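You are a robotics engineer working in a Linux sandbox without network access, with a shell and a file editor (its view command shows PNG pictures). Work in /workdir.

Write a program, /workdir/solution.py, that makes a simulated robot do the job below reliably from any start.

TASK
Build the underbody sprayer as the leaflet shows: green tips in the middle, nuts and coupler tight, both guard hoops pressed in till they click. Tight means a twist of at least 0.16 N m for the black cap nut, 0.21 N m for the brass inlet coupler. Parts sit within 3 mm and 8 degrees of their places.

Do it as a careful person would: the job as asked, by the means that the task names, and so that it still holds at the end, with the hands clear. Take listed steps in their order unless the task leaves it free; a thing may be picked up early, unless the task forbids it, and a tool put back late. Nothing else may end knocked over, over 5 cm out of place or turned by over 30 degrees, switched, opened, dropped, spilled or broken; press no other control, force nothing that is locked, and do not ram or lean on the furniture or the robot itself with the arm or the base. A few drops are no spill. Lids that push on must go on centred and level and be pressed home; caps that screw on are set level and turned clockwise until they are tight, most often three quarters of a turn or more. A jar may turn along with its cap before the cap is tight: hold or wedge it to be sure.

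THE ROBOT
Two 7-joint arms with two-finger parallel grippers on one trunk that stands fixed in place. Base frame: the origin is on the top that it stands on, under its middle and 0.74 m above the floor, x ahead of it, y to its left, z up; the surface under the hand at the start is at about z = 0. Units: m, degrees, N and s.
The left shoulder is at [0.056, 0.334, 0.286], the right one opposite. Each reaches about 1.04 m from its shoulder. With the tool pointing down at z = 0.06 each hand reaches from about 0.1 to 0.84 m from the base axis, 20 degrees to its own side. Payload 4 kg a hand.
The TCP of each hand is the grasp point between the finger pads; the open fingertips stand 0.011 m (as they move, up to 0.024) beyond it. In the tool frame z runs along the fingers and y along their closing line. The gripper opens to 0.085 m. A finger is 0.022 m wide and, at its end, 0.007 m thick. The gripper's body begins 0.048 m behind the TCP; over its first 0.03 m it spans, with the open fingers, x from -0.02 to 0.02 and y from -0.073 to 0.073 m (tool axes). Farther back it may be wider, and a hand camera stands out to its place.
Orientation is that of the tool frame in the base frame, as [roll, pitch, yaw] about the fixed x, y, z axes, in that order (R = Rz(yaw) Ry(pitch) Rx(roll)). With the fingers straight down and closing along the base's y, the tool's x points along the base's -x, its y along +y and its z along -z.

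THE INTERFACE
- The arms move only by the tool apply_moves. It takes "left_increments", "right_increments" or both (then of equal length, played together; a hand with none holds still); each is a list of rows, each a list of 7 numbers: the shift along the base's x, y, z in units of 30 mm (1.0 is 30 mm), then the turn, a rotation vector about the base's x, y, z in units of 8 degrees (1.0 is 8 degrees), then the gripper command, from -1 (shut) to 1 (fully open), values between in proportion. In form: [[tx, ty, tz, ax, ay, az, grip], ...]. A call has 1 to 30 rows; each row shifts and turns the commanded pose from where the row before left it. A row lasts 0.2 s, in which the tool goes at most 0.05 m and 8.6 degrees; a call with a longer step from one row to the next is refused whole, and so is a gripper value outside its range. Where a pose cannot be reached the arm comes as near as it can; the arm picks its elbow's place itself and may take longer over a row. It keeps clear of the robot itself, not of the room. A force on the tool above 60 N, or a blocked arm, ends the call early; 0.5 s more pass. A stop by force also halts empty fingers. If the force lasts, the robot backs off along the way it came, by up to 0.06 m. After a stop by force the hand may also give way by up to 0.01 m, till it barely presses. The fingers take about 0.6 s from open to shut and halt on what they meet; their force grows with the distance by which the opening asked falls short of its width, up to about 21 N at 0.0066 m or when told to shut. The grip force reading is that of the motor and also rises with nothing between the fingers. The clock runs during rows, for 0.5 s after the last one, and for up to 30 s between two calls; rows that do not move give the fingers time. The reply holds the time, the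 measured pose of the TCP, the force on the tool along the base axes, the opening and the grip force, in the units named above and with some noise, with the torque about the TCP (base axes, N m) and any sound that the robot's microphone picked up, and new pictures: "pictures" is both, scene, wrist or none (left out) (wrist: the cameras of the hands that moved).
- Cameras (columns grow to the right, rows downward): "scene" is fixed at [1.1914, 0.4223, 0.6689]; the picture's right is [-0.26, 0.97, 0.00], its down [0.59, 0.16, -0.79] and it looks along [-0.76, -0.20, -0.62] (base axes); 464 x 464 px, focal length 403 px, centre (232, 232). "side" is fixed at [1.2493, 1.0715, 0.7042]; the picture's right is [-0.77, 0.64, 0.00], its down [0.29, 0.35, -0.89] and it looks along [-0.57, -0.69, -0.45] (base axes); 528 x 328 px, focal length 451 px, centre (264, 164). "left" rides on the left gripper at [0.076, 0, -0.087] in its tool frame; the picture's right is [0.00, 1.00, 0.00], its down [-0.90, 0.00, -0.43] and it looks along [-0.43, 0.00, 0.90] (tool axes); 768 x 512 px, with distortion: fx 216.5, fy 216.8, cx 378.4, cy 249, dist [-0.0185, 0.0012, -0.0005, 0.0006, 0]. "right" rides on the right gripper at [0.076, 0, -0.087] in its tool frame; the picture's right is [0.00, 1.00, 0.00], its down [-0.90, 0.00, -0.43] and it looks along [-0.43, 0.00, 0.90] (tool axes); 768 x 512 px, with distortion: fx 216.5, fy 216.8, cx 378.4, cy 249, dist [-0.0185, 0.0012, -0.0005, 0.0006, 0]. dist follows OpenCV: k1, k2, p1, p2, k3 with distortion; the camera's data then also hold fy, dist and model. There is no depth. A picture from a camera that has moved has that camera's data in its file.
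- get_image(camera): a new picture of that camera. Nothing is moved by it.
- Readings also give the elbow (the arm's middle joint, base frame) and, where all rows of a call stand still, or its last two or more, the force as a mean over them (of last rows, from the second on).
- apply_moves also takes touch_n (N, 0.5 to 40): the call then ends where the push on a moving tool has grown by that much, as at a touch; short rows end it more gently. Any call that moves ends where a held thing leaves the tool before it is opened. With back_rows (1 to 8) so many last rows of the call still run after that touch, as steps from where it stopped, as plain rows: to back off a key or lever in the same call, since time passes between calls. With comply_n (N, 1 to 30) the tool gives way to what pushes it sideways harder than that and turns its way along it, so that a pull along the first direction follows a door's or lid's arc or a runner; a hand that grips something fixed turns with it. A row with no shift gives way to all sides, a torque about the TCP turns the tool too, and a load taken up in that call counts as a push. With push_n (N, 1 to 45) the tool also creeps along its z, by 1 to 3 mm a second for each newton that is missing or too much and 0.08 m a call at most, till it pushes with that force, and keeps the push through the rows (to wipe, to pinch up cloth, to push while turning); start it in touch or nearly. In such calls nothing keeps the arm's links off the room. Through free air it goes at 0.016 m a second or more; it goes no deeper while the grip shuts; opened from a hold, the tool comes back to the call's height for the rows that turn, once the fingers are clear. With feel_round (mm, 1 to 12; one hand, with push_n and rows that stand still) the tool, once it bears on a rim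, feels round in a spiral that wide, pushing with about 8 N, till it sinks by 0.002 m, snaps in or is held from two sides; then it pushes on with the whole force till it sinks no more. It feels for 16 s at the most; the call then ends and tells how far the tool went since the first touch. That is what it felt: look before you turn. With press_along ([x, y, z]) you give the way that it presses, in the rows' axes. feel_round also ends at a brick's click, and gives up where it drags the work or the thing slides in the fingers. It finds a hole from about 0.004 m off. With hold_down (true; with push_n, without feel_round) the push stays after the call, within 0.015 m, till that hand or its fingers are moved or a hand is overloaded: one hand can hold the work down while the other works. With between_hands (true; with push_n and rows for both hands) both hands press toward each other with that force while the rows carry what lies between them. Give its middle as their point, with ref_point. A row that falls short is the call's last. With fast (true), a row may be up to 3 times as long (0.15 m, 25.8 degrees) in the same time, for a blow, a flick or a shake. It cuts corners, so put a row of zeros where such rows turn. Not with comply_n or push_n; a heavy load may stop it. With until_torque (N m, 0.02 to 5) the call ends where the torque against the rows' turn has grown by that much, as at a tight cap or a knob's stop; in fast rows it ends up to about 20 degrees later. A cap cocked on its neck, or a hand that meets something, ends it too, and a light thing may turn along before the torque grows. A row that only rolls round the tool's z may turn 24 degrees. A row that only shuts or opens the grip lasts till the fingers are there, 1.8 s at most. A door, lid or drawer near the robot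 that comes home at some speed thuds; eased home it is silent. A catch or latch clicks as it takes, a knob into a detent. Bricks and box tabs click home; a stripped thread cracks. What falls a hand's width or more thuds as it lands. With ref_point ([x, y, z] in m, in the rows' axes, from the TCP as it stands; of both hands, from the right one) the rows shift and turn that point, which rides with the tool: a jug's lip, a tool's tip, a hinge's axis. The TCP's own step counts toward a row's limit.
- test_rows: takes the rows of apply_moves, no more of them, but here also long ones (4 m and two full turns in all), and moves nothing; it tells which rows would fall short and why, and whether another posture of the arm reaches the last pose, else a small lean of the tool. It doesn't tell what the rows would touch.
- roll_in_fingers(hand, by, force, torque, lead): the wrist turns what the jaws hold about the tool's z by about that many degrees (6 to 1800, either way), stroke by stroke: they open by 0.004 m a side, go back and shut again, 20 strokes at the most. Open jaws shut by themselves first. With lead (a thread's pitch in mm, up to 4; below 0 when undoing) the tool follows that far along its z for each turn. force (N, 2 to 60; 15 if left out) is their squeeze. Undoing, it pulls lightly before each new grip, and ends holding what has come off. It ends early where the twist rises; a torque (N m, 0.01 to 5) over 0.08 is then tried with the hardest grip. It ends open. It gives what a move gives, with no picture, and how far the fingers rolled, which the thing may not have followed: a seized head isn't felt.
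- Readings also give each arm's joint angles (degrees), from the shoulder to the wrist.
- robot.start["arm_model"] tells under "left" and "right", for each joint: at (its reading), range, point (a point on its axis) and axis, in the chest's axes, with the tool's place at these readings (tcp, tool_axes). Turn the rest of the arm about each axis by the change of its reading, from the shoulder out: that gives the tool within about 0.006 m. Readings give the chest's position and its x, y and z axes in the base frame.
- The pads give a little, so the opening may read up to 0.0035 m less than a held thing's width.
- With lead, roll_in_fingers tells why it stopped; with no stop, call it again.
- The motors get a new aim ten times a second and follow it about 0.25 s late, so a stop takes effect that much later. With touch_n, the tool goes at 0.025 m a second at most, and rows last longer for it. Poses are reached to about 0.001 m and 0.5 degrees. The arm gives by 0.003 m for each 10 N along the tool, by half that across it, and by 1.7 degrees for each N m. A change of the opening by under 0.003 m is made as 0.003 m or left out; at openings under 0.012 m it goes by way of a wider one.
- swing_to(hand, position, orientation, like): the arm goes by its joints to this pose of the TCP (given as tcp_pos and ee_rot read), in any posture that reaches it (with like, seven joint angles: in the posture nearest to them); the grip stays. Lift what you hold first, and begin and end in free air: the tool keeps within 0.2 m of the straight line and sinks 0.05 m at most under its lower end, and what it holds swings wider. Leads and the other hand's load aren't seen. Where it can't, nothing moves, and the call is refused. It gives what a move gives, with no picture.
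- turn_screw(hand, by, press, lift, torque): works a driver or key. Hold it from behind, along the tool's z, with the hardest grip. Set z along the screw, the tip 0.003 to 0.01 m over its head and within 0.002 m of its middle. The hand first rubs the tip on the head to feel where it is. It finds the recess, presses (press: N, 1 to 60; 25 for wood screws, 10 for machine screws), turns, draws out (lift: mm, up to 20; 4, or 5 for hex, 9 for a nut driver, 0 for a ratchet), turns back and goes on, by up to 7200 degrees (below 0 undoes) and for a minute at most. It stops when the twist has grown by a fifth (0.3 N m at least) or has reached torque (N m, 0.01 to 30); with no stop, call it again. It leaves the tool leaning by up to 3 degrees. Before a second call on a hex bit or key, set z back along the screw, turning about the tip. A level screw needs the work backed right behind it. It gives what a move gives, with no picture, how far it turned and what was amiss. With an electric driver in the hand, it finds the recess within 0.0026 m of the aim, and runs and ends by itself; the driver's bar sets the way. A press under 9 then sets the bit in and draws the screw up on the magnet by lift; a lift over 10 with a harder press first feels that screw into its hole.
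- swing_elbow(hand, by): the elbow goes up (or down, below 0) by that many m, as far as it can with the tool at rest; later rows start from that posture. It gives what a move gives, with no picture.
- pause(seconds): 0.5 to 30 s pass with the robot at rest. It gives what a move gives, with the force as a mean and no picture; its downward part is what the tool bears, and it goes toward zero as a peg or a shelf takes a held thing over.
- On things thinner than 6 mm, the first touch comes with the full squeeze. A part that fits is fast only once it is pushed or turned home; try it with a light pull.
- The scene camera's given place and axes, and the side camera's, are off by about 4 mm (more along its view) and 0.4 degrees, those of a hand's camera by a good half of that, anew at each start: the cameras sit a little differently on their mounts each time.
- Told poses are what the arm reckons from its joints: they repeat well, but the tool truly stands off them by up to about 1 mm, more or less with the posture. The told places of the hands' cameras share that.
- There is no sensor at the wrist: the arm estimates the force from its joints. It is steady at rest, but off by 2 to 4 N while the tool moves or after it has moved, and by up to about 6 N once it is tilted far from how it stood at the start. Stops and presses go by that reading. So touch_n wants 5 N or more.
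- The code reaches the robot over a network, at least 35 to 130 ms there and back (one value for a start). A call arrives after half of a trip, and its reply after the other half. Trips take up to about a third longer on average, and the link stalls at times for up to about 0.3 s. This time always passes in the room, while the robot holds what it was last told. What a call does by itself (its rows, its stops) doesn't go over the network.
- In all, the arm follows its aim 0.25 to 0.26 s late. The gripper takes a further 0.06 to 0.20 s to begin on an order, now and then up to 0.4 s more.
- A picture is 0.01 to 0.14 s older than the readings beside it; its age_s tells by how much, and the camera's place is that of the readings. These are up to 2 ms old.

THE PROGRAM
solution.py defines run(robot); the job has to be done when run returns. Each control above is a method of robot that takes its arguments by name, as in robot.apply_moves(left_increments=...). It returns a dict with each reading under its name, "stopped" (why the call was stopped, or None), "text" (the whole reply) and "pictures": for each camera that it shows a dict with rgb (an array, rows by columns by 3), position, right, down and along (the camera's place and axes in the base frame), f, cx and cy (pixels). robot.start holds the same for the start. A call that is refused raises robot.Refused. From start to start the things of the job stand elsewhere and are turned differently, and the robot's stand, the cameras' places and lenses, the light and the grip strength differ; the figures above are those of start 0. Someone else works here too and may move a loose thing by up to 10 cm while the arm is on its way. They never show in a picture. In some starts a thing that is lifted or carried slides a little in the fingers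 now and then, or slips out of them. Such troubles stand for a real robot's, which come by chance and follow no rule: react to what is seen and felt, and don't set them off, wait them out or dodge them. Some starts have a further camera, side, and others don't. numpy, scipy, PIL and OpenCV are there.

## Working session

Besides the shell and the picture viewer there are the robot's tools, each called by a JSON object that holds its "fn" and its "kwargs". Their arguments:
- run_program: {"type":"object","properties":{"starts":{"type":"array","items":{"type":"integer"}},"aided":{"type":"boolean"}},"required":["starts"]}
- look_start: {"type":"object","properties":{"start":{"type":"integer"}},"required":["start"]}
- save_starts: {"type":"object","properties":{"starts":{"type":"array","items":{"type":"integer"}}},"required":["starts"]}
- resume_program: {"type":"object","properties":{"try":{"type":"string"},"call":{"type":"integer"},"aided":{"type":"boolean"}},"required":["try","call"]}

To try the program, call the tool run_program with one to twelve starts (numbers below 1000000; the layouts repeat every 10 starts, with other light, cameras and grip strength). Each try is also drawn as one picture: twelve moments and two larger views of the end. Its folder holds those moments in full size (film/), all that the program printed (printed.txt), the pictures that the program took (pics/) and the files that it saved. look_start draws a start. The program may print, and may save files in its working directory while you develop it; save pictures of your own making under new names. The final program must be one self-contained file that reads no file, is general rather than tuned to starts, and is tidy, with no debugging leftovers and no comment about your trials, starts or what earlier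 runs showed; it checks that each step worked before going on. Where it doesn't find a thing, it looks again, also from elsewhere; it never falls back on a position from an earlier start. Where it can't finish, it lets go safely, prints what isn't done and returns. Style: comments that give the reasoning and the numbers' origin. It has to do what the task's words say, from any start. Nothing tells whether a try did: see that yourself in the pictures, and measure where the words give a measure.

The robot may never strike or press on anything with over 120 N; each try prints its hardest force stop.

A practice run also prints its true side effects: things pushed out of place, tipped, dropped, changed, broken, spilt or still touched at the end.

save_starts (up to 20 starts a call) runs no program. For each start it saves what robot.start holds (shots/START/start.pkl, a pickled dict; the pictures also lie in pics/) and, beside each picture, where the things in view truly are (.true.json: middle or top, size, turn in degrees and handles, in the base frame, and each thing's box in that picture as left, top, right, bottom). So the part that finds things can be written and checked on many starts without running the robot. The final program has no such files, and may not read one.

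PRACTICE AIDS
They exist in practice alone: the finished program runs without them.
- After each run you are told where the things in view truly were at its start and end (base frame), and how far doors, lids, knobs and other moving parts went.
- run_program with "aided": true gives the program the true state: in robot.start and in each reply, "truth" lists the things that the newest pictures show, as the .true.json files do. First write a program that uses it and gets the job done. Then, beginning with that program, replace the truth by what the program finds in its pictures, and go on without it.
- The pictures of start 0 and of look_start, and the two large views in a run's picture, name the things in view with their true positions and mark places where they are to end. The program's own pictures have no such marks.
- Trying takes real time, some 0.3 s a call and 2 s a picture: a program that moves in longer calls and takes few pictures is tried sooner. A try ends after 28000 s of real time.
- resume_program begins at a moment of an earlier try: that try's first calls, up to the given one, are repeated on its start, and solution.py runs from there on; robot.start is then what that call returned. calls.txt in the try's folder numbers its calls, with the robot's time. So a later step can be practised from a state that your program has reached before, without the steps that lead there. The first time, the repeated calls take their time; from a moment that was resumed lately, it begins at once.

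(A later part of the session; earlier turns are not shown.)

View /workdir/runs/026_start77/film.png

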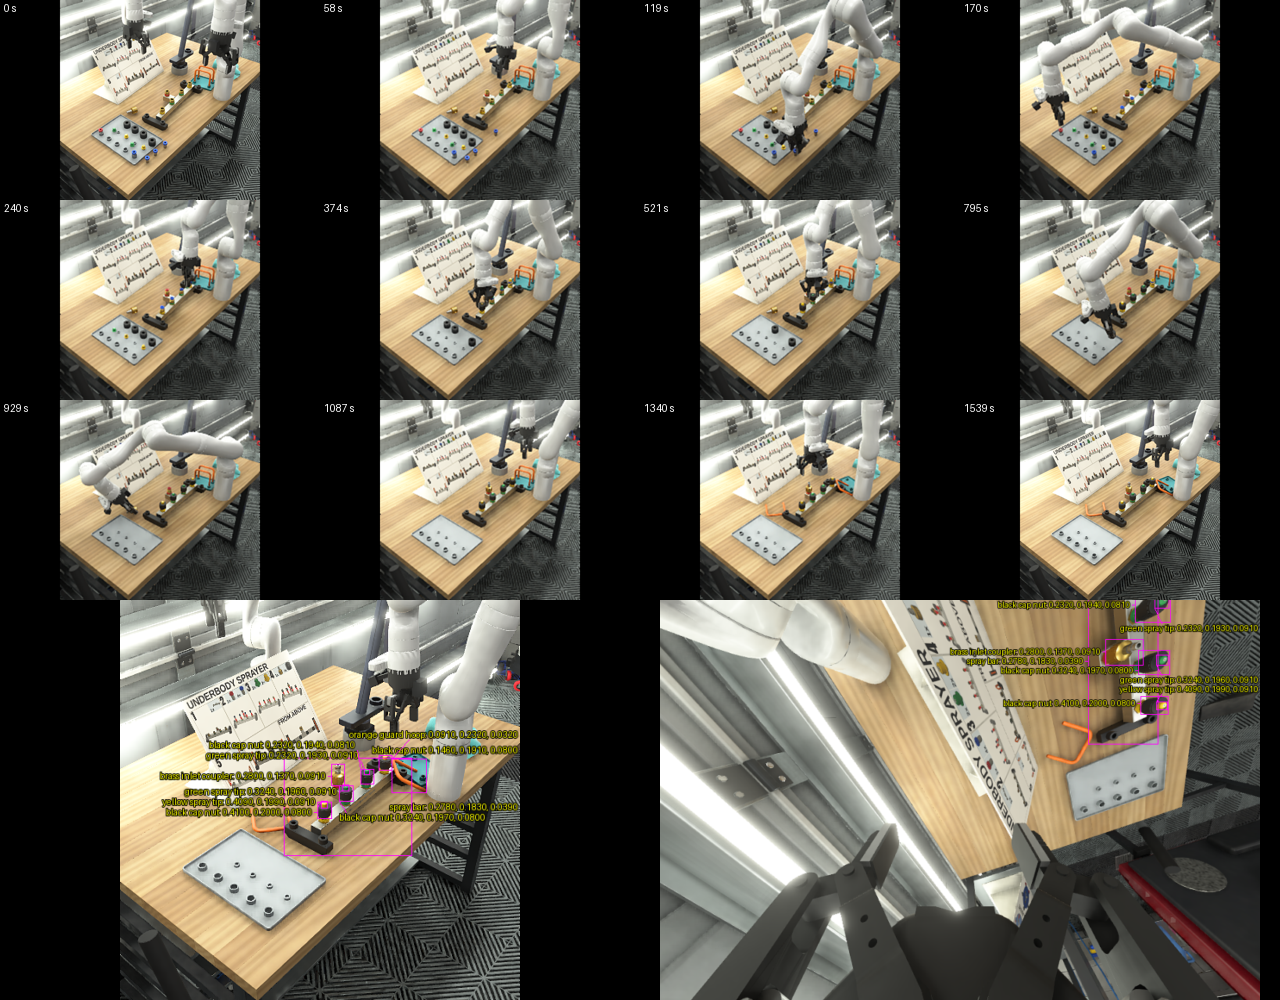

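```bash
cd /workdir; cat dev/lg.sh; dev/lg.sh 026_start77 1000 1210 260 | head -150
```

```text
#!/bin/bash
# lg.sh run from to : compact log
awk -v a=$2 -v b=$3 '$1+0>=a && $1+0<=b' /workdir/runs/$1/log.txt | sed -e 's/ apply//' -e 's/ J \[[^]]*\] ez [0-9.]*//' -e "s/'//g" -e 's/  */ /g' | cut -c1-${4:-200}
1000.5 #579 1 p [280.8 137.0 98.8 -121.9 0.4 0.1] F [1.1, 0.6, -1.2] Mz -0.06 w 41.6 
1003.0 #580 8 {fast: True} p [280.7 136.7 99.3 38.2 0.3 -0.1] F [-0.5, 0.2, -1.7] Mz -0.22 w 41.6 
1004.0 #581 1 p [280.9 137.1 99.2 38.1 0.3 0.0] F [-0.7, 0.0, -1.3] Mz -0.29 w 31.6 
1006.4 #582 8 {fast: True} p [280.8 136.9 98.3 -121.9 0.5 0.1] F [-0.5, 1.9, 4.3] Mz -0.18 w 31.6 
1007.9 #583 1 p [280.8 136.9 98.3 -121.9 0.5 0.1] F [0.8, 0.3, -0.8] Mz -0.21 w 40.7 
1010.3 #584 8 {fast: True} p [281.3 137.2 98.3 38.3 0.3 -0.1] F [0.6, 0.0, -0.5] Mz -0.15 w 40.7 
1011.3 #585 1 p [281.4 137.4 98.4 38.1 0.4 -0.1] F [0.9, -0.1, -0.7] Mz -0.18 w 32.1 
1013.7 #586 8 {fast: True} p [280.4 136.6 97.4 -121.9 0.3 0.1] F [-1.2, 0.9, 5.7] Mz -0.07 w 32.1 
1015.1 #587 1 p [280.4 136.6 97.3 -122.0 0.4 0.1] F [1.8, 1.0, -0.4] Mz -0.1 w 41.2 
1017.5 #588 8 {fast: True} p [281.2 136.9 97.3 38.4 0.1 -0.1] F [-0.4, -0.1, -0.2] Mz -0.13 w 41.2 
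1018.6 #589 1 p [280.9 137.3 97.0 38.2 0.1 0.1] F [-0.6, -0.4, 0.8] Mz -0.12 w 31.6 
1019.4 #590 1 {fast: True} p [281.0 137.3 97.0 35.6 0.1 0.1] F [-0.6, 0.4, 6.4] Mz -0.02 w 31.6 
1020.2 #591 1 {fast: True} p [280.9 137.3 97.0 33.2 0.4 0.1] F [-0.5, 0.6, 5.7] Mz -0.04 w 31.6 
1021.0 #592 1 {fast: True} p [280.9 137.2 97.0 30.6 0.3 0.1] F [-0.6, 0.9, 5.3] Mz -0.01 w 31.6 
1021.9 #593 1 {fast: True} p [281.0 137.2 96.9 28.0 0.3 0.1] F [-0.6, 0.8, 5.4] Mz -0.2 w 31.6 
1022.7 #594 1 {fast: True} p [281.0 137.2 96.9 25.9 0.3 0.1] F [0.0, 0.6, 2.3] Mz -0.13 w 31.6 
1023.5 #595 1 {fast: True} p [281.0 137.2 96.9 23.4 0.3 0.1] F [-0.8, -0.6, 2.5] Mz -0.14 w 31.6 
1024.3 #596 1 {fast: True} p [281.0 137.1 96.9 20.7 0.3 0.0] F [0.2, -0.2, 2.0] Mz -0.16 w 31.6 
1025.1 #597 1 {fast: True} p [281.0 137.1 96.8 18.4 0.2 0.1] F [0.7, 0.2, 2.0] Mz -0.27 w 31.6 
1025.9 #598 1 {fast: True} p [281.0 137.1 96.8 15.6 0.2 0.1] F [0.6, 0.6, 2.5] Mz -0.24 w 31.6 
1026.7 #599 1 {fast: True} p [281.1 137.1 96.8 13.3 0.2 0.0] F [0.5, -0.6, 0.8] Mz -0.34 w 31.6 
1027.6 #600 1 {fast: True} p [281.1 137.0 96.8 10.8 0.2 0.0] F [0.6, 0.5, 1.8] Mz -0.08 w 31.6 
1028.4 #601 1 {fast: True} p [281.1 137.0 96.8 8.3 0.2 0.0] F [-0.3, 1.2, 2.6] Mz -0.1 w 31.6 
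1028.4 FEEL mean 0.00 peak 0.12 zero -0.15 sd 0.07 turned 790
1030.5 #602 7 {fast: True, until_torque: 0.3} p [280.3 137.0 96.1 -122.0 0.1 0.1] F [-1.6, -0.5, 2.1] Mz -0.08 w 31.6 
1032.0 #603 1 p [280.3 137.0 96.0 -122.1 0.1 0.1] F [1.3, 0.4, 0.4] Mz -0.08 w 40.7 
1034.4 #604 8 {fast: True} p [281.3 136.9 96.9 38.2 0.4 0.0] F [0.6, -0.8, -1.9] Mz -0.25 w 40.7 
1035.6 #605 1 p [281.1 137.1 96.8 38.2 0.4 0.1] F [0.7, -1.0, -0.9] Mz -0.23 w 31.6 
1036.4 #606 1 {fast: True} p [281.1 137.1 96.8 35.7 0.4 0.1] F [0.0, 0.7, 5.5] Mz -0.2 w 31.6 
1037.3 #607 1 {fast: True} p [281.2 137.1 96.8 33.1 0.4 0.1] F [-0.8, 0.0, 5.6] Mz -0.13 w 31.6 
1038.1 #608 1 {fast: True} p [281.2 137.0 96.8 30.5 0.3 0.1] F [-0.7, 0.4, 6.2] Mz -0.13 w 31.6 
1038.9 #609 1 {fast: True} p [281.2 137.0 96.7 28.4 0.3 0.1] F [-1.1, -0.2, 5.7] Mz -0.21 w 31.6 
1038.9 FEEL mean -0.01 peak 0.00 zero -0.15 sd 0.07 turned 930
1041.2 #610 8 {fast: True, until_torque: 0.3} p [280.1 137.1 95.6 -121.5 0.3 0.2] F [-1.5, -0.9, 4.9] Mz -0.07 w 31.6 
1042.7 #611 1 p [280.1 137.1 95.6 -121.8 0.3 0.2] F [2.0, -0.4, -1.0] Mz -0.15 w 41.2 
1045.1 #612 8 {fast: True} p [281.3 136.6 96.3 38.3 0.2 -0.1] F [0.4, -0.3, -0.7] Mz -0.15 w 41.2 
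1046.2 #613 1 p [281.2 137.1 96.0 38.2 0.2 0.0] F [0.2, 0.5, -0.4] Mz -0.12 w 32.1 
1047.0 #614 1 {fast: True} p [281.3 137.1 96.0 36.0 0.2 0.0] F [-1.1, 0.3, 5.5] Mz 0.05 w 32.1 
1047.8 #615 1 {fast: True} p [281.3 137.1 96.0 33.5 0.2 0.0] F [-0.9, 0.7, 5.2] Mz -0.07 w 32.1 
1048.6 #616 1 {fast: True} p [281.4 137.1 95.9 31.2 0.1 0.0] F [-1.5, -0.2, 6.0] Mz -0.05 w 32.1 
1049.4 #617 1 {fast: True} p [281.5 137.1 95.7 28.9 0.3 0.0] F [-1.0, -0.1, 6.1] Mz 0.09 w 32.1 
1050.3 #618 1 {fast: True} p [281.6 137.1 95.5 26.3 0.2 0.0] F [-0.6, 0.5, 6.2] Mz 0.08 w 32.1 
1051.1 #619 1 {fast: True} p [281.7 137.3 95.3 23.6 0.1 0.1] F [-1.0, 0.6, 6.9] Mz 0.06 w 32.1 
1051.9 #620 1 {fast: True} p [281.8 137.2 95.2 21.2 0.4 0.1] F [-1.0, 0.5, 3.8] Mz -0.06 w 31.6 
1052.7 #621 1 {fast: True} p [282.1 137.3 95.1 18.7 0.4 0.1] F [-0.8, 0.4, 3.4] Mz 0.01 w 31.6 
1053.5 #622 1 {fast: True} p [281.6 137.1 95.1 15.9 0.6 0.1] F [1.6, 0.6, 3.6] Mz -0.04 w 31.6 
1054.4 #623 1 {fast: True} p [281.7 137.0 95.0 13.5 0.6 0.1] F [0.3, 1.0, 3.3] Mz -0.07 w 31.6 
1055.2 #624 1 {fast: True} p [282.0 137.1 94.9 11.6 0.7 0.0] F [1.8, -1.1, 2.7] Mz 0.14 w 31.6 
1056.0 #625 1 {fast: True} p [282.0 137.1 94.9 9.0 0.4 -0.1] F [0.0, -1.3, 3.8] Mz 0.08 w 31.2 
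1056.0 FEEL mean 0.17 peak 0.23 zero -0.15 sd 0.07 turned 1110
1056.9 #626 7 {fast: True, until_torque: 0.3} p [281.3 137.2 94.1 2.8 0.2 -0.4] F [-1.8, 0.6, 0.0] Mz -0.19 w 31.6 STOP stopped in row 2 (left hand): the torque grew by the amount asked; the commanded pose is now the measured one 
1057.9 #627 1 p [282.7 136.7 94.2 2.9 0.6 0.0] F [-0.7, -0.7, -0.7] Mz -0.15 w 40.7 
1059.1 #628 2 {fast: True} p [282.0 139.0 97.0 38.5 0.4 0.3] F [-0.2, -0.6, -1.3] Mz -0.35 w 40.7 
1060.1 #629 1 p [282.4 138.7 97.1 38.4 0.4 0.2] F [0.4, -1.6, -1.2] Mz -0.22 w 31.6 
1060.9 #630 1 {fast: True} p [282.6 138.8 97.1 36.9 0.3 0.1] F [-0.2, -0.2, 5.4] Mz 0.35 w 31.6 
1061.7 #631 1 {fast: True} p [282.6 138.7 96.8 34.2 0.3 0.1] F [-0.8, -0.9, 4.6] Mz 0.47 w 31.6 
1062.6 #632 1 {fast: True} p [282.9 138.7 96.7 31.8 0.2 0.3] F [1.2, -1.7, 0.9] Mz 0.41 w 31.6 
1062.6 FEEL mean 0.57 peak 0.57 zero -0.16 sd 0.07 turned 1123
1063.6 #633 1 p [281.1 139.0 95.6 31.2 0.2 0.3] F [0.2, 0.1, -1.7] Mz -0.05 w 40.0 
1065.2 #634 5 p [281.8 139.3 148.6 31.2 0.3 0.2] F [1.0, -0.4, -2.2] Mz -0.43 w 40.0 
1065.2 DONE brass coupler (0, 46) turned 1123
1066.9 #635 5 p [281.9 139.0 330.2 31.2 0.6 0.0] F [1.7, -1.0, -1.2] Mz -0.33 w 40.0 
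1072.8 #636 swing 0 {hand: left, position: [0.35, 0.22, 0.33], orientation: [180, 0, 0], like: [20, 2, 0, 102, 0, 76, -20]} p [349.7 219.8 329.5 0.0 -0.1 -0.1] F [0.9, 0.7, -1.8] Mz -0.26 w 40.0 
1075.9 #637 12 p [261.0 166.0 203.5 -75.0 -0.1 0.2] F [2.0, -0.1, -0.7] Mz -0.23 w 85.3 
1075.9 VIEW 90
1080.6 #639 20 p [259.2 154.1 202.7 65.2 0.2 -0.1] F [0.0, -0.7, -0.3] Mz -0.12 w 85.3 
1080.6 VIEW 91
1083.4 #641 10 p [263.6 159.9 196.7 0.0 5.0 0.3] F [1.5, -0.3, -0.4] Mz -0.01 w 85.3 
1083.4 VIEW 92
1083.4 best 160 [ 0.2777 0.1834 -177.8894] [] share 0.54
1087.2 #643 12 p [81.7 226.3 233.3 -75.1 -6.8 0.0] F [1.0, 0.1, -0.8] Mz -0.17 w 85.3 
1087.2 VIEW 93
1088.8 #645 4 p [-8.8 187.5 232.7 -90.1 -7.1 0.0] F [2.0, 0.3, -1.3] Mz -0.08 w 85.3 
1088.8 VIEW 94
1091.6 #647 10 p [-33.1 214.1 233.1 -30.1 -6.8 0.0] F [2.4, -1.2, -1.8] Mz -0.2 w 85.3 
1091.6 VIEW 95
1091.6 SURVEY bar [ 0.2777 0.1834 -177.8894] tray [0.6194 0.1709 0.4153] leaflet [ 0.268 -0.061 -176. ] mount [-0.3665 2.9046 1.1126 5.9235 1.425 0.2674]
1091.6 orange hoop [43.4 191.0 74.0] yaw 9 tilt 0 score 0.76
1091.6 orange hoop [-6.6 183.5 74.0] yaw 8 tilt 0 score 0.77
1091.6 TAKE orange hoop [-6.6 183.5 74.0] yaw 8 tilt 0 score 0.77 pose [-6.8 184.6 94.2 -81.7 -21.0 0.0] open 20.0 cost 19.8 for (-178, 0)
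1097.1 #649 19 p [37.7 226.2 194.0 -81.7 -7.2 -0.1] F [0.8, -0.7, -0.2] Mz -0.18 w 40.5 
1097.1 VIEW 96
1097.1 REPLAN orange hoop [-6.6 183.9 74.0] yaw 8 tilt 0 score 0.77 pose [-6.8 185.0 94.2 -81.6 -21.0 0.0] open 20.0 cost 18.0
1099.5 #651 3 p [-6.0 184.8 140.1 -81.6 -20.8 0.3] F [0.2, 1.0, -0.7] Mz -0.05 w 40.5 
1099.5 VIEW 97
1099.5 identify orange hoop [-6.5 184.0 74.0] yaw 9 tilt 0 score 0.81
1101.1 #653 1 p [-6.8 185.4 139.9 -81.7 -21.2 0.0] F [0.3, 0.7, -0.9] Mz 0.06 w 19.6 
1103.9 #654 11 {touch_n: 8} p [-6.7 185.7 94.7 -81.7 -21.3 0.1] F [-0.2, 0.9, 1.0] Mz -0.17 w 19.6 
1104.9 #655 1 p [-6.7 185.6 94.9 -81.7 -21.2 0.0] F [-0.1, 0.8, 1.3] Mz -0.15 w 9.7 
1107.3 #656 8 p [-6.4 185.5 139.7 -81.7 -21.0 0.0] F [1.0, 0.2, -2.2] Mz -0.21 w 9.7 
1107.3 PUT orange hoop (-178, 0)
1111.0 #657 11 p [399.5 241.8 197.5 -42.7 0.1 0.0] F [-0.3, -0.1, -0.4] Mz -0.09 w 9.7 
1111.0 VIEW 98
1111.0 INHAND orange hoop shift 12.7 1.9 0.0 score 0.68 
1111.0 edges 80 [ 0.4557 0.1889 -177.8747] share 0.57
1111.0 LOCATE orange hoop [455.7 188.9 102.0] yaw -178 tilt 0 score 0.00 off bar model 0.1 -1.1 0.0
1114.6 #659 13 p [455.5 190.8 154.7 -87.8 -21.0 0.2] F [0.2, 0.4, -0.7] Mz -0.05 w 9.7 
1116.0 #660 4 {touch_n: 8} p [455.0 190.4 138.6 -87.9 -21.3 -0.1] F [0.4, 0.0, -0.3] Mz 0.0 w 9.7 
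1118.1 #661 15 {touch_n: 6} p [455.1 190.5 134.4 -87.9 -21.4 -0.2] F [0.7, 0.0, -0.3] Mz 0.05 w 9.7 STOP stopped in row 7 (left hand): the force on the tool changed by as much as was asked; the commanded pose now li 
1118.9 #662 1 p [454.9 190.5 138.6 -87.8 -21.0 0.1] F [0.0, -0.7, -2.6] Mz -0.16 w 9.7 
1119.7 #663 1 {touch_n: 8} p [455.8 189.7 139.5 -87.8 -21.0 0.2] F [0.0, -0.5, -2.7] Mz -0.18 w 9.7 
1121.7 #664 15 {touch_n: 6} p [455.5 189.6 134.7 -87.8 -21.0 0.1] F [0.5, -0.9, 0.3] Mz -0.05 w 9.7 STOP stopped in row 7 (left hand): the force on the tool changed by as much as was asked; the commanded pose now li 
1122.5 #665 1 p [455.8 189.6 139.1 -87.9 -21.3 -0.1] F [0.1, -0.8, -2.2] Mz -0.29 w 9.7 
1123.3 #666 1 {touch_n: 8} p [455.2 191.8 138.6 -87.9 -21.3 -0.1] F [0.5, -1.6, -1.9] Mz -0.11 w 9.7 
1125.4 #667 15 {touch_n: 6} p [455.9 191.3 134.5 -87.9 -21.4 -0.2] F [0.8, -1.0, -0.2] Mz 0.06 w 9.7 STOP stopped in row 7 (left hand): the force on the tool changed by as much as was asked; the commanded pose now li 
1126.2 #668 1 p [455.7 191.5 138.5 -88.3 -21.0 0.1] F [0.4, -0.5, -1.3] Mz -0.11 w 9.7 
1127.0 #669 1 {touch_n: 8} p [456.2 190.6 138.9 -87.8 -21.0 0.2] F [0.5, -0.7, -1.3] Mz -0.11 w 9.7 
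1128.8 #670 15 {touch_n: 6} p [456.1 190.8 134.7 -87.8 -21.1 0.1] F [0.1, -0.1, 1.3] Mz -0.22 w 9.7 STOP stopped in row 6 (left hand): the force on the tool changed by as much as was asked; the commanded pose now li 
1129.6 #671 1 p [456.1 190.7 138.9 -87.8 -21.0 0.2] F [0.2, 0.4, -0.7] Mz -0.41 w 9.7 
1130.4 #672 1 {touch_n: 8} p [455.0 190.7 138.7 -87.9 -21.4 -0.2] F [0.1, 0.3, -0.4] Mz -0.27 w 9.7 
1132.4 #673 15 {touch_n: 6} p [454.8 190.4 134.2 -87.9 -21.4 -0.2] F [-0.2, -0.2, 1.0] Mz -0.06 w 9.7 STOP stopped in row 7 (left hand): the force on the tool changed by as much as was asked; the commanded pose now li 
1133.2 #674 1 p [454.5 191.1 138.8 -87.8 -21.1 0.1] F [0.2, 0.1, -1.9] Mz -0.33 w 9.7 
1134.0 #675 1 {touch_n: 8} p [455.6 188.2 139.3 -87.8 -21.0 0.2] F [0.3, 0.9, -1.4] Mz -0.11 w 9.7 
1136.0 #676 15 {touch_n: 6} p [455.2 188.4 134.7 -87.8 -21.1 0.2] F [0.9, 0.6, 0.5] Mz 0.05 w 9.7 STOP stopped in row 7 (left hand): the force on the tool changed by as much as was asked; the commanded pose now li 
1136.9 #677 1 p [455.5 188.3 139.1 -87.9 -21.4 -0.1] F [0.3, -0.1, -1.8] Mz -0.17 w 9.7 
1137.9 #678 2 {touch_n: 8} p [456.1 192.6 138.3 -87.9 -21.4 -0.1] F [0.8, -0.9, -1.2] Mz -0.07 w 9.7 
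1139.8 #679 15 {touch_n: 6} p [456.5 192.6 134.3 -88.0 -21.4 -0.1] F [0.8, -0.3, 1.0] Mz -0.02 w 9.7 STOP stopped in row 7 (left hand): the force on the tool changed by as much as was asked; the commanded pose now li 
1140.7 #680 1 p [455.8 192.5 139.0 -87.8 -21.0 0.2] F [1.6, -0.4, -1.9] Mz -0.19 w 9.7 
1142.3 #681 5 p [455.8 193.1 184.3 -87.9 -21.0 0.2] F [1.3, 1.0, -2.4] Mz -0.21 w 9.7 
1142.3 INSERTED False above rest 61.4 nudge 0.2 2.5
1142.3 PRINT Trying again: the orange hoop would not go in.
1144.3 #682 7 p [456.2 192.6 254.3 -87.9 -21.0 0.2] F [-0.5, -0.7, -1.7] Mz -0.08 w 9.7 
1146.1 #683 5 p [305.1 197.4 222.5 -75.1 0.1 -0.2] F [1.6, 0.0, -0.2] Mz -0.36 w 9.7 
1146.1 VIEW 99
1146.1 INHAND orange hoop shift 1.6 2.3 0.0 score 0.64 
1151.0 #685 20 p [303.5 185.6 222.6 64.8 -0.1 0.0] F [0.5, 0.4, -0.4] Mz -0.25 w 9.7 
1151.0 VIEW 100
1151.0 INHAND orange hoop shift 13.8 2.3 0.0 score 0.69 
1153.9 #687 10 p [308.1 191.2 236.0 0.3 5.1 -0.4] F [0.0, -0.3, -2.8] Mz -0.1 w 9.7 
1153.9 VIEW 101
1153.9 INHAND orange hoop shift 13.8 1.9 0.0 score 0.70 
1153.9 best 160 [ 0.2777 0.1833 -177.864 ] [] share 0.61
1153.9 SURVEY bar [ 0.2777 0.1833 -177.864 ] tray [0.6194 0.1709 0.4153] leaflet [ 0.268 -0.061 -176. ] mount [-0.3665 2.9046 1.1126 5.9235 1.425 0.2674]
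1153.9 orange hoop [43.4 191.0 74.0] yaw 9 tilt 0 score 0.76
1153.9 SETDOWN orange hoop [424.0 32.0 70.0] yaw 140 tilt 0 score 0.00
1156.7 #689 7 p [422.0 32.3 134.6 -40.0 -21.4 0.0] F [-0.7, 1.5, -1.4] Mz -0.1 w 9.7 
1159.1 #690 8 {touch_n: 8} p [421.4 33.0 97.8 -40.0 -21.2 -0.1] F [0.7, 1.1, 1.0] Mz 0.1 w 9.7 
1161.7 #691 10 {touch_n: 5} p [421.8 32.4 90.3 -40.0 -21.4 -0.1] F [0.9, 1.1, 5.4] Mz 0.05 w 9.7 
1163.1 #692 1 p [421.8 32.4 90.2 -40.0 -21.4 -0.1] F [0.6, 1.0, 1.3] Mz 0.06 w 18.1 
1164.7 #693 5 p [421.9 33.2 133.9 -40.1 -21.2 -0.1] F [-0.1, 0.6, -3.2] Mz -0.36 w 18.1 
1167.5 #694 7 p [250.2 202.7 203.1 -74.9 -0.0 0.3] F [0.1, -1.0, -0.7] Mz -0.27 w 84.8 
1167.5 VIEW 102
1172.3 #696 20 p [248.1 192.0 202.4 65.0 0.3 0.0] F [0.5, 0.5, -0.9] Mz -0.1 w 84.8 
1172.3 VIEW 103
1175.1 #698 10 p [252.7 196.6 196.4 0.1 5.1 -0.1] F [0.4, -1.1, -0.7] Mz -0.33 w 84.8 
1175.1 VIEW 104
1175.1 best 160 [ 0.2769 0.1832 -177.8975] [] share 0.58
1179.0 #700 12 p [459.5 223.7 232.5 -74.8 -7.1 0.0] F [-0.1, -0.6, -0.4] Mz -0.11 w 84.8 
1179.0 VIEW 105
1180.6 #702 4 p [381.4 136.0 232.6 -89.7 -7.1 0.2] F [1.3, 0.8, -1.3] Mz -0.14 w 84.8 
```

```bash
cd /workdir; cat dev/lib.py; dev/lg.sh 026_start77 1180 1540 260 | grep -v '#' | head -80; ls runs/026_start77 | head; ls runs/026_start77/film
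```

```text
import sys,glob,pickle,time
sys.path[:0]=['dev','.']
import numpy as np
np.set_printoptions(precision=3,suppress=True,linewidth=200)
from geo import tile,dots
_src=''.join(open(f).read() for f in sorted(glob.glob('src/[0-9]_*.py')))
open('/tmp/_all.py','w').write(_src)
exec(compile(_src,'/tmp/_all.py','exec'))
def pics(run,pat='m*'): return [pickle.load(open(f,'rb')) for f in sorted(glob.glob(f'{run}/{pat}.pkl'))]
def grey3(m): return np.dstack([np.clip(m*255,0,255).astype(np.uint8)]*3)
def truths(P):
    T={}
    for p in P:
        for t in p['truth'] or []: T[(t['name'],tuple(t['centre']))]=t
    return list(T.values())

def old_view(p,m,w=.085):
    C=np.array([p['right'],p['down'],p['along']]).T; T=np.array([[0,1,0],[-.9026,0,-.4305],[-.4305,0,.9026]]).T
    R=Rotation.from_matrix(C@T.T).as_matrix(); return View(p,m,make_pose(p['position']-R@CAMERA,R),w)

def load(run,n):
    d=pickle.load(open(f'runs/{run}/v{n:03d}.pkl','rb')); d['rgb']=cv2.imdecode(d['rgb'],1)
    v=View(d,np.zeros(6) if d['mount'] is None else d['mount'],d['pose'],d['width']); return d,v
def crop(v,pt,half=40,z=6,img=None,pts=None,col=(255,0,0)):
    c=v.project(np.asarray(pt,float)).round().astype(int); img=v.picture['rgb'] if img is None else img
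    im=cv2.copyMakeBorder(img,half,half,half,half,0)[c[1]:c[1]+2*half,c[0]:c[0]+2*half]
    im=cv2.resize(im,None,fx=z,fy=z,interpolation=cv2.INTER_CUBIC)
    if pts is not None:
        for q in (v.project(pts)-c+half+.5)*z-.5: cv2.circle(im,tuple(int(round(x)) for x in q),1,col,-1)
    return im
def save(name,ims,cols=3):
    h=max(i.shape[0] for i in ims); w=max(i.shape[1] for i in ims)
    ims=[cv2.copyMakeBorder(i,0,h-i.shape[0],0,w-i.shape[1],0) for i in ims]
    while len(ims)%cols: ims.append(ims[0]*0)
    cv2.imwrite('v/'+name+'.png',np.vstack([np.hstack(ims[i:i+cols]) for i in range(0,len(ims),cols)])[...,::-1])
1180.6 VIEW 106
1183.2 VIEW 107
1183.2 identify orange hoop [457.3 46.4 70.0] yaw 149 tilt 0 score 0.16
1186.8 VIEW 108
1191.2 VIEW 109
1193.8 VIEW 110
1195.5 VIEW 111
1197.5 VIEW 112
1199.7 VIEW 113
1199.7 SURVEY bar [ 0.2769 0.1832 -177.8975] tray [0.6194 0.1709 0.4153] leaflet [ 0.268 -0.061 -176. ] mount [-0.3665 2.9046 1.1126 5.9235 1.425 0.2674]
1203.8 VIEW 114
1203.8 SEEN None
1206.7 VIEW 115
1206.7 SEEN None
1206.7 PRINT Trying again: no orange hoop is found within reach.
1210.9 VIEW 116
1215.7 VIEW 117
1218.4 VIEW 118
1218.4 best 160 [ 0.2776 0.1834 -177.8829] [] share 0.57
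1222.3 VIEW 119
1223.9 VIEW 120
1226.4 VIEW 121
1229.4 VIEW 122
1232.0 VIEW 123
1234.0 VIEW 124
1236.1 VIEW 125
1238.2 VIEW 126
1240.3 VIEW 127
1240.3 SURVEY bar [ 0.2776 0.1834 -177.8829] tray [0.6194 0.1709 0.4153] leaflet [ 0.268 -0.061 -176. ] mount [-0.3665 2.9046 1.1126 5.9235 1.425 0.2674]
1244.3 VIEW 128
1244.3 SEEN None
1247.1 VIEW 129
1247.1 SEEN None
1247.1 PRINT Trying again: no orange hoop is found within reach.
1251.2 VIEW 130
1256.0 VIEW 131
1258.8 VIEW 132
1258.8 best 160 [ 0.2776 0.1829 -177.8862] [] share 0.57
1262.8 VIEW 133
1264.5 VIEW 134
1267.1 VIEW 135
1270.8 VIEW 136
1273.1 VIEW 137
1275.2 VIEW 138
1277.0 VIEW 139
1279.2 VIEW 140
1281.3 VIEW 141
1281.3 SURVEY bar [ 0.2776 0.1829 -177.8862] tray [0.6194 0.1709 0.4153] leaflet [ 0.268 -0.061 -176. ] mount [-0.3665 2.9046 1.1126 5.9235 1.425 0.2674]
1285.3 VIEW 142
1285.3 SEEN None
1288.0 VIEW 143
1288.0 SEEN None
1288.0 PRINT Trying again: no orange hoop is found within reach.
1292.0 VIEW 144
1296.8 VIEW 145
1299.6 VIEW 146
1299.6 best 160 [ 0.2777 0.1835 -177.9211] [] share 0.54
1303.5 VIEW 147
1305.2 VIEW 148
1308.0 VIEW 149
1311.6 VIEW 150
1315.4 VIEW 151
1317.4 VIEW 152
1319.3 VIEW 153
1321.4 VIEW 154
1323.8 VIEW 155
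1323.8 SURVEY bar [ 0.2777 0.1835 -177.9211] tray [0.6194 0.1709 0.4153] leaflet [ 0.268 -0.061 -176. ] mount [-0.3665 2.9046 1.1126 5.9235 1.425 0.2674]
1327.9 VIEW 156
1327.9 SEEN None
1330.6 VIEW 157
1330.6 SEEN None
1330.6 PRINT Trying again: no orange hoop is found within reach.
1334.8 VIEW 158
1339.6 VIEW 159
1342.3 VIEW 160
1342.3 best 160 [ 0.2777 0.1831 -177.9333] [] share 0.56
1346.2 VIEW 161
1348.0 VIEW 162
1350.8 VIEW 163
1353.3 VIEW 164
calls.txt
film
film.png
log.txt
pics
printed.txt
solution.py
v000.pkl
v001.pkl
v002.pkl
00_0s.png
01_58s.png
02_119s.png
03_170s.png
04_240s.png
05_374s.png
06_521s.png
07_795s.png
08_929s.png
09_1087s.png
10_1340s.png
11_1539s.png
```

```bash
cd /workdir; cat src/5_bench*; cat src/6_plan*
```

```text
# ---------------------------------------------------------------- what is where

@dataclass(eq=False)
class Seat:
    """A place on the bar. A part's base meets it at `entry`, sinks to `rest` and ends at `home`."""
    kind: Kind
    spot: tuple
    entry: float
    rest: float
    home: float
    under: 'Seat' = None
    filled: bool = False   # the part is in it
    done: bool = False     # and has been seen there, screwed tight or clicked home
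    turned: float = 0.0    # how far a cap has been screwed
    failures: int = 0      # of screwing or pressing
    doubted: bool = False  # a close view did not show the seat clearly


def leaflet_steps():
    """The leaflet's steps 2 to 5. The heights were felt with the parts in the fingers."""
    strainers = [Seat(kind, spot, PORT_TOP * MM, 0.0555, 0.0555)
                 for kind, spot in zip([BLUE] * 4 + [RED], PORTS)]
    tips = [Seat(kind, under.spot, 0.0865, 0.0805, 0.0805, under)
            for kind, under in zip([YELLOW, GREEN, GREEN, YELLOW], strainers)]
    caps = [Seat(NUT, under.spot, 0.1025, 0.074, 0.0685, under) for under in tips]
    caps.append(Seat(COUPLER, PORTS[4], 0.0865, 0.071, 0.065, strainers[4]))
    hoops = [Seat(HOOP, (x, 0), SOCKET_TOP * MM, 0.032, 0.030) for x in (-FOOT_X, FOOT_X)]
    return [strainers, tips, caps, hoops]


def posts(spots, height, radius):
    return [(x, y, 0, x, y, height, radius) for x, y in spots]


# Whatever is in the hand's way is a set of rods: end, end and radius.
BAR_RODS = ([(-165, -12, 38, 165, -12, 38, 17), (0, 0, 38, 0, 60, 38, 17)]
            + [(x, -66, 17, x, 66, 17, 17) for x in (-FOOT_X, FOOT_X)]
            + posts(SOCKETS, SOCKET_TOP, 11.5) + posts(PORTS, 66, 15) + posts(PORTS, PORT_TOP, 11))
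RIM = [(91.3, 136.3), (-91.3, 136.3), (-91.3, -136.3), (91.3, -136.3)]
TRAY_RODS = ([(*a, z, *b, z, 1.6) for a, b in zip(RIM, RIM[1:] + RIM) for z in (3, 7, 10.6)]
             + posts(STRAINER_RINGS, 16, 10.3) + posts(TIP_RINGS, 11.5, 6.3))
LEAFLET_RODS = [(-LEAFLET_HALF - 5, z / 2 + 12, z, LEAFLET_HALF + 5, z / 2 + 12, z, 17)
                for z in range(10, LEAFLET_TOP, 25)]
TRUNK_RODS = posts([(0, 0)], 700, 30) + posts([(0, 0)], 120, 65) + posts([(60, 330)], 340, 52)


def placed_rods(rods, place):
    rods = np.array(rods) * MM
    return np.c_[placed(rods[:, :3], place), placed(rods[:, 3:6], place), rods[:, 6]]


class Bench:
    """What the robot knows of the things on the table."""

    def __init__(self):
        self.steps = leaflet_steps()
        self.seats = sum(self.steps, [])
        self.bar = self.tray = self.leaflet = self.top = self.room = None
        self.loose = []

    def open_seats(self):
        """What is left of the leaflet's first unfinished step."""
        left = [[seat for seat in step if not seat.done and seat.failures < 3]
                for step in self.steps]
        return next(filter(None, left), [])

    def read_fixtures(self, views):
        """Finds them roughly, which is enough to move about and to aim the next views."""
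        self.bar = search(views, BAR_PATTERN)
        self.tray = search(views, TRAY_PATTERN)
        self.read_leaflet(views)

    def read_leaflet(self, views):
        """The tray's long sides look much like the leaflet's foot, so they are left out."""
        self.leaflet = search(views, LEAFLET_PATTERN, ~in_tray(MAP, self.tray, 0.04))

    def read_parts(self, views, kinds):
        if self.top is None:   # only the first survey takes in the whole leaflet
            self.read_leaflet(views)
        self.top, self.room = find_top(views)
        self.loose = []
        for kind in kinds:
            wanted = sum(seat.kind is kind and not seat.filled for seat in self.seats)
            for seen in sightings(kind, views, self.top)[:4 * wanted + 12]:
                if self.count(kind) == wanted:
                    break
                near = best_views(views, seen.middle, 3)
                if near and not self.known(seen):
                    part = self.identify(seen, near)
                    if part.score > (0.55 if len(near) > 1 else 0.7) and not self.known(part):
                        self.loose.append(part)

    def missing(self):
        """Whether the step at hand needs more parts of some kind than are known."""
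        kinds = [seat.kind for seat in self.open_seats() if not seat.filled]
        return any(kinds.count(kind) > self.count(kind) for kind in kinds)

    def count(self, kind):
        return sum(part.kind is kind for part in self.loose)

    def identify(self, seen, views):
        room = gap(seen.middle[None], self.rods(without=[seen]))[0] - seen.kind.size
        return identify(seen, views, self.top, self.ground(seen), may_lean=room < 0.003)

    def bar_edges(self):
        bare = [seat.spot for seat in self.steps[0] if not seat.filled]
        return np.vstack([FEET_EDGES] + [ring_edge(x, y, PORT_TOP, BORE) for x, y in bare])

    def refresh(self, target, view):
        """Refits a part from straight above, and the tray and the standing parts round it."""
        if in_tray(target.middle, self.tray, 0.04):
            tray, _, share = fit_edges([view], TRAY_EDGES, self.tray, reaches=(3, 1.5))
            if share < 0.15:
                raise Trouble('the tray is not where it was')
            self.tray = tray
        for part in self.loose:
            near = part.upright and apart(part.middle, target.middle) < 0.06
            if part is target or (near and part.kind is not HOOP and view.shows(part.middle)):
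                patch = Patch(view, part.kind, part.middle, self.top)
                _, found = fit_part(part, [patch], self.ground(part))
                if found.score > 0.45 and part.upright:
                    part.middle, part.yaw = found.middle, found.yaw
                elif found.score < (0.45 if part is target else 0.2):
                    raise Trouble(f'the {part.kind.name} is not where it was')
        centred(target, view)

    def locate(self, seat, view):
        """The part as it is to sit, placed by what a view shows of the seat itself."""
        part = self.mounted(seat)
        if seat.under:
            under = self.see_mounted(seat.under, view)
            if not under:
                seat.under.done = False
                raise Trouble(f'the {seat.under.kind.name} is not where it was')
            part.middle[:2] = under.middle[:2]
            return part
        surveyed = np.r_[part.middle[:2], part.yaw]
        if seat.kind is HOOP:
            place, _, share = fit_edges([view], FOOT_EDGES, surveyed)
        else:   # a bore's edge can be faint; this view and the survey are each good to 0.5 mm
            bore = ring_edge(0, 0, PORT_TOP, BORE_FROM_ABOVE)
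            place, _, share = fit_edges([view], bore, surveyed, reaches=(2, 1.5))
            place = (place + surveyed) / 2
        if share > 0.3:
            part.middle[:2], part.yaw = place[:2], place[2]
        elif not seat.doubted:   # once a new survey has found the bar, that is gone by
            seat.doubted = True
            raise Trouble(f'the seat for the {seat.kind.name} is not clearly seen')
        return part

    def see_mounted(self, seat, view):
        """The part in its seat, or None if it is not seen there."""
        part = self.mounted(seat)
        _, found = fit_part(part, [Patch(view, seat.kind, part.middle, self.top)], part.at(0)[2])
        if found.score > 0.4 and apart(found.middle, part.middle) < 0.006:
            return centred(found, view)
        return None

    def known(self, part):
        """Whether the part would lie in something that is known already."""
        point, room = (part.at(0.093), 0.02) if part.kind is HOOP else (part.middle, 0.002)
        return gap(point[None], self.rods(tray=False))[0] < room

    def floor(self, points):
        return TRAY_FLOOR * MM * in_tray(points, self.tray)

    def ground(self, part):
        """What a part rests on; the floor of the hoops' holder is as thick as the tray's."""
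        if part.kind is HOOP:
            return TRAY_FLOOR * MM * (read_map(self.room, part.middle) < 0.006)
        return self.floor(part.middle)

    def mounted(self, seat):
        """The part as it sits in its seat."""
        base = seat.home if seat.done else seat.rest
        middle = placed([*np.multiply(seat.spot, MM), base + seat.kind.middle], self.bar)
        return Part(seat.kind, middle, self.bar[2])

    def rods(self, without=(), tray=True):
        parts = [part for part in self.loose if part not in without]
        parts += [self.mounted(seat) for seat in self.seats if seat.filled and seat not in without]
        return np.vstack([placed_rods(BAR_RODS, self.bar), placed_rods(TRUNK_RODS, (0, 0, 0)),
                          placed_rods(LEAFLET_RODS, self.leaflet)]
                         + [placed_rods(TRAY_RODS, self.tray)] * tray
                         + [part.rods() for part in parts])

    def clearance(self, pose, balls, rods):
        """How near the hand and the forearm come to the rods, or to the surface under them."""
        wrist, elbow = wrist_and_elbow(pose)
        points = np.vstack([pose[:3] + balls[:, :3] @ rot(*pose[3:]).T,
                            np.linspace(wrist, elbow, 5)])
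        room = np.minimum(gap(points, rods), points[:, 2] - self.floor(points) + MM)
        return (room - np.r_[balls[:, 3], [0.05] * 5]).min()

    def route(self, start, goal, balls):
        """The lowest clear way: straight, or up, across and down.

        A hand that leans far would pass through the forearm's line as it turns, and flip the
        wrist over; so it comes upright for a large turn.
        """
        rods, best = self.rods(), (-np.inf,)
        wanted = min([0.018] + [0.8 * self.clearance(end, balls, rods) for end in (start, goal)])
        for height in 0, 0.13, 0.17, 0.21, 0.26, 0.32, 0.4:
            way = []
            for end in start, goal:
                corner = raised(end, max(height - end[2], 0))
                if abs(start[3] - goal[3]) > 45 and np.hypot(*end[4:]) > 16:
                    corner[4:] = 0
                if abs(corner - end).max() > 0.005:
                    way.append(within_reach(corner))
            way = [start, *way, goal]
            room = min(self.clearance(pose, balls, rods) for a, b in zip(way, way[1:])
                       for pose in np.linspace(a, b, int(np.linalg.norm(
                           (b - a) * [1, 1, 1, 0.002, 0.004, 0.004]) / 0.015) + 2))
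            if room >= wanted:
                return way[1:]
            best = max(best, (room, -height, way[1:]))
        return best[2]


# ---------------------------------------------------------------- choosing grips

HOVER = 0.045   # the hand comes straight down from this much higher

# Standing parts: the width gripped, the fingertips' height over the base, and how much higher
# they must be for each unit of slope. That clears rings, the tray's rim and a tip's flange.
STANDING = {'strainer': (0.0186, 0.023, 0.003), 'tip': (0.0125, 0.0123, 0.007),
            'nut': (0.032, 0.009, 0.011), 'coupler': (0.032, 0.009, 0.011),
            'hoop': (0.010, 0.093, 0.0)}
HOOP_DEPTH = 0.027   # the fingertips go on past a hoop's top bar, so that it sits deep and firm


def tilts_for(kind):
    """A hoop's seat can be so near the shoulder that only a hand that leans far gets there."""
    return sorted(range(42, -43, -7) if kind is HOOP else range(28, -22, -7), key=abs)


def ways_to_turn(part):
    """Lists (height and width of the grip, the tilt to set the part down at, cost).

    Fingers that lean 45 degrees one way can lean as much the other way, and so stand a part up.
    A tip needs two goes: by its flange till it rests on its stub, then by its body.
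    """
    if part.kind.family == 'tip':
        flange, body = (0.00725, 0.0186), (0.0155, 0.0125)
        if part.tilt < 80:
            return [(*body, 0, 0), (*flange, 42, 8)]
        return [(*flange, 42, 0), (*flange, 105, 8)]
    hold = (part.kind.middle, STANDING[part.kind.family][0])
    return [(*hold, 0, 0), (*hold, part.kind.rests[1], 8)]


@dataclass
class Grasp:
    """How to take a part. With a goal, it is to be set down again as that, the tool at `axes`."""
    part: Part
    pose: np.ndarray
    width: float
    opening: float
    cost: float
    goal: Part = None
    axes: np.ndarray = None
    seat: Seat = None

    @property
    def balls(self):
        return hand_balls(self.opening, self.width)


def crowding(room):
    """The cost of passing things this closely; places are known to about a millimetre."""
    return max(0, 4 - room / MM) ** 2 / 4


def twisting(pose, like):
    """The cost of turning the hand aside, and of giving up a pose that it has taken already."""
    change = 0 if like is None else np.linalg.norm(pose[3:] - like[3:])
    return 0.006 * abs(pose[3] - bearing(pose)) + 0.02 * change


def standing_pose(part, yaw, tilt, higher=0.0):
    width, height, per_slope = STANDING[part.kind.family]
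    tips = part.at(height + higher + per_slope * abs(np.tan(np.radians(tilt))))
    back = finger_reach(width) - HOOP_DEPTH * (part.kind is HOOP)
    return np.r_[tips - back * rot(yaw, tilt)[:, 2], yaw, tilt, 0]


def yaws_for(part):
    if part.kind is HOOP:   # the fingers shut across its top bar
        return wrap(part.yaw + np.array([-90.0, 90.0]))
    return np.arange(-170.0, 171, 10)


def seat_yaws(bench, seat, tilt):
    """The longest run of yaws at which the hand can work at a seat with this tilt."""
    part, rods = bench.mounted(seat), bench.rods(without=[seat])
    rods = rods[np.hypot(*(rods[:, :2] - part.middle[:2]).T) > 0.005]   # not the seat's own port
    width = STANDING[seat.kind.family][0]
    runs = [[]]
    for yaw in yaws_for(part):
        pose = standing_pose(part, yaw, tilt)
        if (reachable(pose) and reachable(raised(pose, HOVER))
                and bench.clearance(pose, hand_balls(width + 0.012, width), rods) > 0.005):
            runs[-1].append(yaw)
        else:
            runs.append([])
    return max(runs, key=len)


def working_range(bench, seat):
    """The tilt, and the first and the last yaw, for the longest clockwise stroke at a seat."""
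    cap, runs = seat.kind in (NUT, COUPLER), []
    for tilt in tilts_for(seat.kind):
        yaws = seat_yaws(bench, seat, tilt)
        if len(yaws) >= (8 if cap else 1):
            runs.append((min(len(yaws), 13) - abs(tilt) / 4, tilt, yaws))
    if not runs:
        raise Trouble(f'there is no room at the seat for the {seat.kind.name}')
    _, tilt, yaws = max(runs)
    ahead = bearing(bench.mounted(seat).middle)
    if not cap:
        return tilt, *[min(yaws, key=lambda yaw: abs(yaw - ahead))] * 2
    last = np.clip(ahead - 80, yaws[0], max(yaws[0], yaws[-1] - 160))
    return tilt, min(last + 160, yaws[-1]), last


def plan_taking(bench, part, seat, like=None):
    """The best grasp of a standing part that also lets the hand put it in its seat."""
    width, rods = STANDING[part.kind.family][0], bench.rods(without=[part])
    options = []
    for tilt in tilts_for(part.kind):
        if not seat_yaws(bench, seat, tilt):
            continue
        for yaw, higher, spare in product(yaws_for(part), (0, 0.0025), (0.005, 0.0025)):
            pose = standing_pose(part, yaw, tilt, higher)
            cost = 0.06 * abs(tilt) + 300 * (higher + 0.005 - spare) + twisting(pose, like)
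            options.append(Grasp(part, pose, width, width + 2 * spare, cost))
    best = None
    for grasp in sorted(options, key=lambda grasp: grasp.cost):
        if best and grasp.cost > best.cost:
            break
        if reachable(grasp.pose):
            grasp.cost += crowding(bench.clearance(grasp.pose, grasp.balls, rods))
            best = grasp if not best or grasp.cost < best.cost else best
    return best


def free_spots(bench, part):
    """Bare places on the table where the arm works at ease, the handiest first.

    A part that topples may roll, so places near the table's edge are the last choice.
    """
    cells = MAP[::8, ::8][bench.room[::8, ::8] > 0.045]
    inland = read_map(cv2.distanceTransform(bench.top, cv2.DIST_L2, 5) * CELL, cells)
    spots = np.c_[cells, np.zeros(len(cells))]
    room = np.minimum(gap(spots + 0.02 * UP, bench.rods(without=[part])), 0.08)
    out = np.linalg.norm(cells - SHOULDER[:2], axis=1)
    cost = (abs(out - 0.47) - 4 * room - 3 * np.minimum(inland, 0.13)
            + 0.2 * np.linalg.norm(cells - part.middle[:2], axis=1))
    return [spots[i] for i in np.argsort(cost) if room[i] > 0.03][:60]


def plan_setting_down(bench, part, spots, tilt, lean, way, inside, balls):
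    """Where the hand, leaning by `lean`, can leave the part so that it is easy to take again."""
    rods, best = bench.rods(without=[part]), (np.inf, None, None)
    for (rank, spot), turn in product(enumerate(spots), (0, 30, -30, 60, -60, 90, -90, 115, -115)):
        cost, yaw = 0.03 * rank + 0.006 * abs(turn), bearing(spot) + turn
        if cost > best[0]:
            continue
        goal = Part(part.kind, spot, wrap(yaw + 90 - 90 * way), tilt).resting(0)
        pose = np.r_[goal.middle - rot(yaw, lean) @ inside, yaw, lean, 0]
        poses = [pose, raised(pose, HOVER)]
        if tilt:   # to stand it up from there, the hand will come from the side of its top
            poses.append(np.r_[goal.middle + 0.012 * UP, wrap(goal.yaw + 180), 48, 0])
        if all(map(reachable, poses)):
            room = min(bench.clearance(pose, balls[balls[:, 3] > 0], rods) for pose in poses)
            cost += crowding(room - 0.004)
            if cost < best[0]:
                best = cost, goal, rot(yaw, lean)
    return best


def plan_turning(bench, part, like=None):
    """The best way to take a part and set it down standing, or at least lying more handily."""
    options = []
    for (height, width, tilt, cost), way, lean in product(ways_to_turn(part), (-1, 1),
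                                                          range(-42, 61, 6)):
        end_lean = lean + way * (part.tilt - tilt)
        if not -48 <= end_lean <= 63 or (part.tilt > 150 and tilt == 0):
            continue
        # A lying part is gripped across; rolled about its axis a little, the hand reaches farther.
        for spin in (0, 8, -8, 16, -16) if 0 < part.tilt < 180 else range(0, 360, 20):
            axes = (Rotation.from_rotvec(spin * part.frame[2], degrees=True).as_matrix()
                    @ rot(part.yaw + (90 - 90 * way), lean))
            for depth, side in np.array([*product((7, 5, 3, 1.5), (0, -3, 3, -6, 6))]) * MM:
                point = np.array([side, 0, finger_reach(width) - depth])
                pose = make_pose(part.at(height) - axes @ point, axes)
                price = (cost + 0.0005 * ((lean - 8) ** 2 + (end_lean - 8) ** 2)
                         + 0.1 * abs(pose[5]) + 400 * (0.007 - depth) + 150 * abs(side)
                         + twisting(pose, like))
                options.append((price, pose, width, tilt, end_lean, way))

    # The part's own wider pieces are in the fingers' way too.
    others, spots, endings, best = bench.rods(without=[part]), free_spots(bench, part), {}, None
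    for price, pose, width, tilt, end_lean, way in sorted(options, key=lambda option: option[0]):
        if best and price > best.cost:
            break
        if not reachable(pose):
            continue
        rods = np.vstack([others] + [rod for rod in part.rods() if rod[6] > width / 2 + MM])
        inside = (part.middle - pose[:3]) @ rot(*pose[3:])
        cost, opening = min((price + extra + crowding(bench.clearance(
            pose, hand_balls(width + 2 * spare, width), rods) + 1.5 * MM), width + 2 * spare)
            for spare, extra in ((0.005, 0), (0.0025, 0.8)))
        if best and cost > best.cost:
            continue
        balls, key = hand_balls(width + 0.008, width), (width, tilt, end_lean, way)
        if key not in endings:
            endings[key] = plan_setting_down(bench, part, spots, tilt, end_lean, way, inside, balls)
        extra, goal, axes = endings[key]
        if goal:
            lowest = (goal.middle + (balls[:, :3] - inside) @ axes.T)[:, 2] - balls[:, 3]
            cost += extra + crowding(lowest.min() + 3.5 * MM)
            if not best or cost < best.cost:
                best = Grasp(part, pose, width, opening, cost, goal, axes)
    return best


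def plan(bench, part, seat, like=None):
    """The best grasp, or None. At a cost of 40 the hand would cut some 8 mm into something."""
    grasp = plan_taking(bench, part, seat, like) if part.upright else None
    if not grasp and part.kind is not HOOP:
        grasp = plan_turning(bench, part, like)
    return replace(grasp, seat=seat) if grasp and grasp.cost < 40 else None
```

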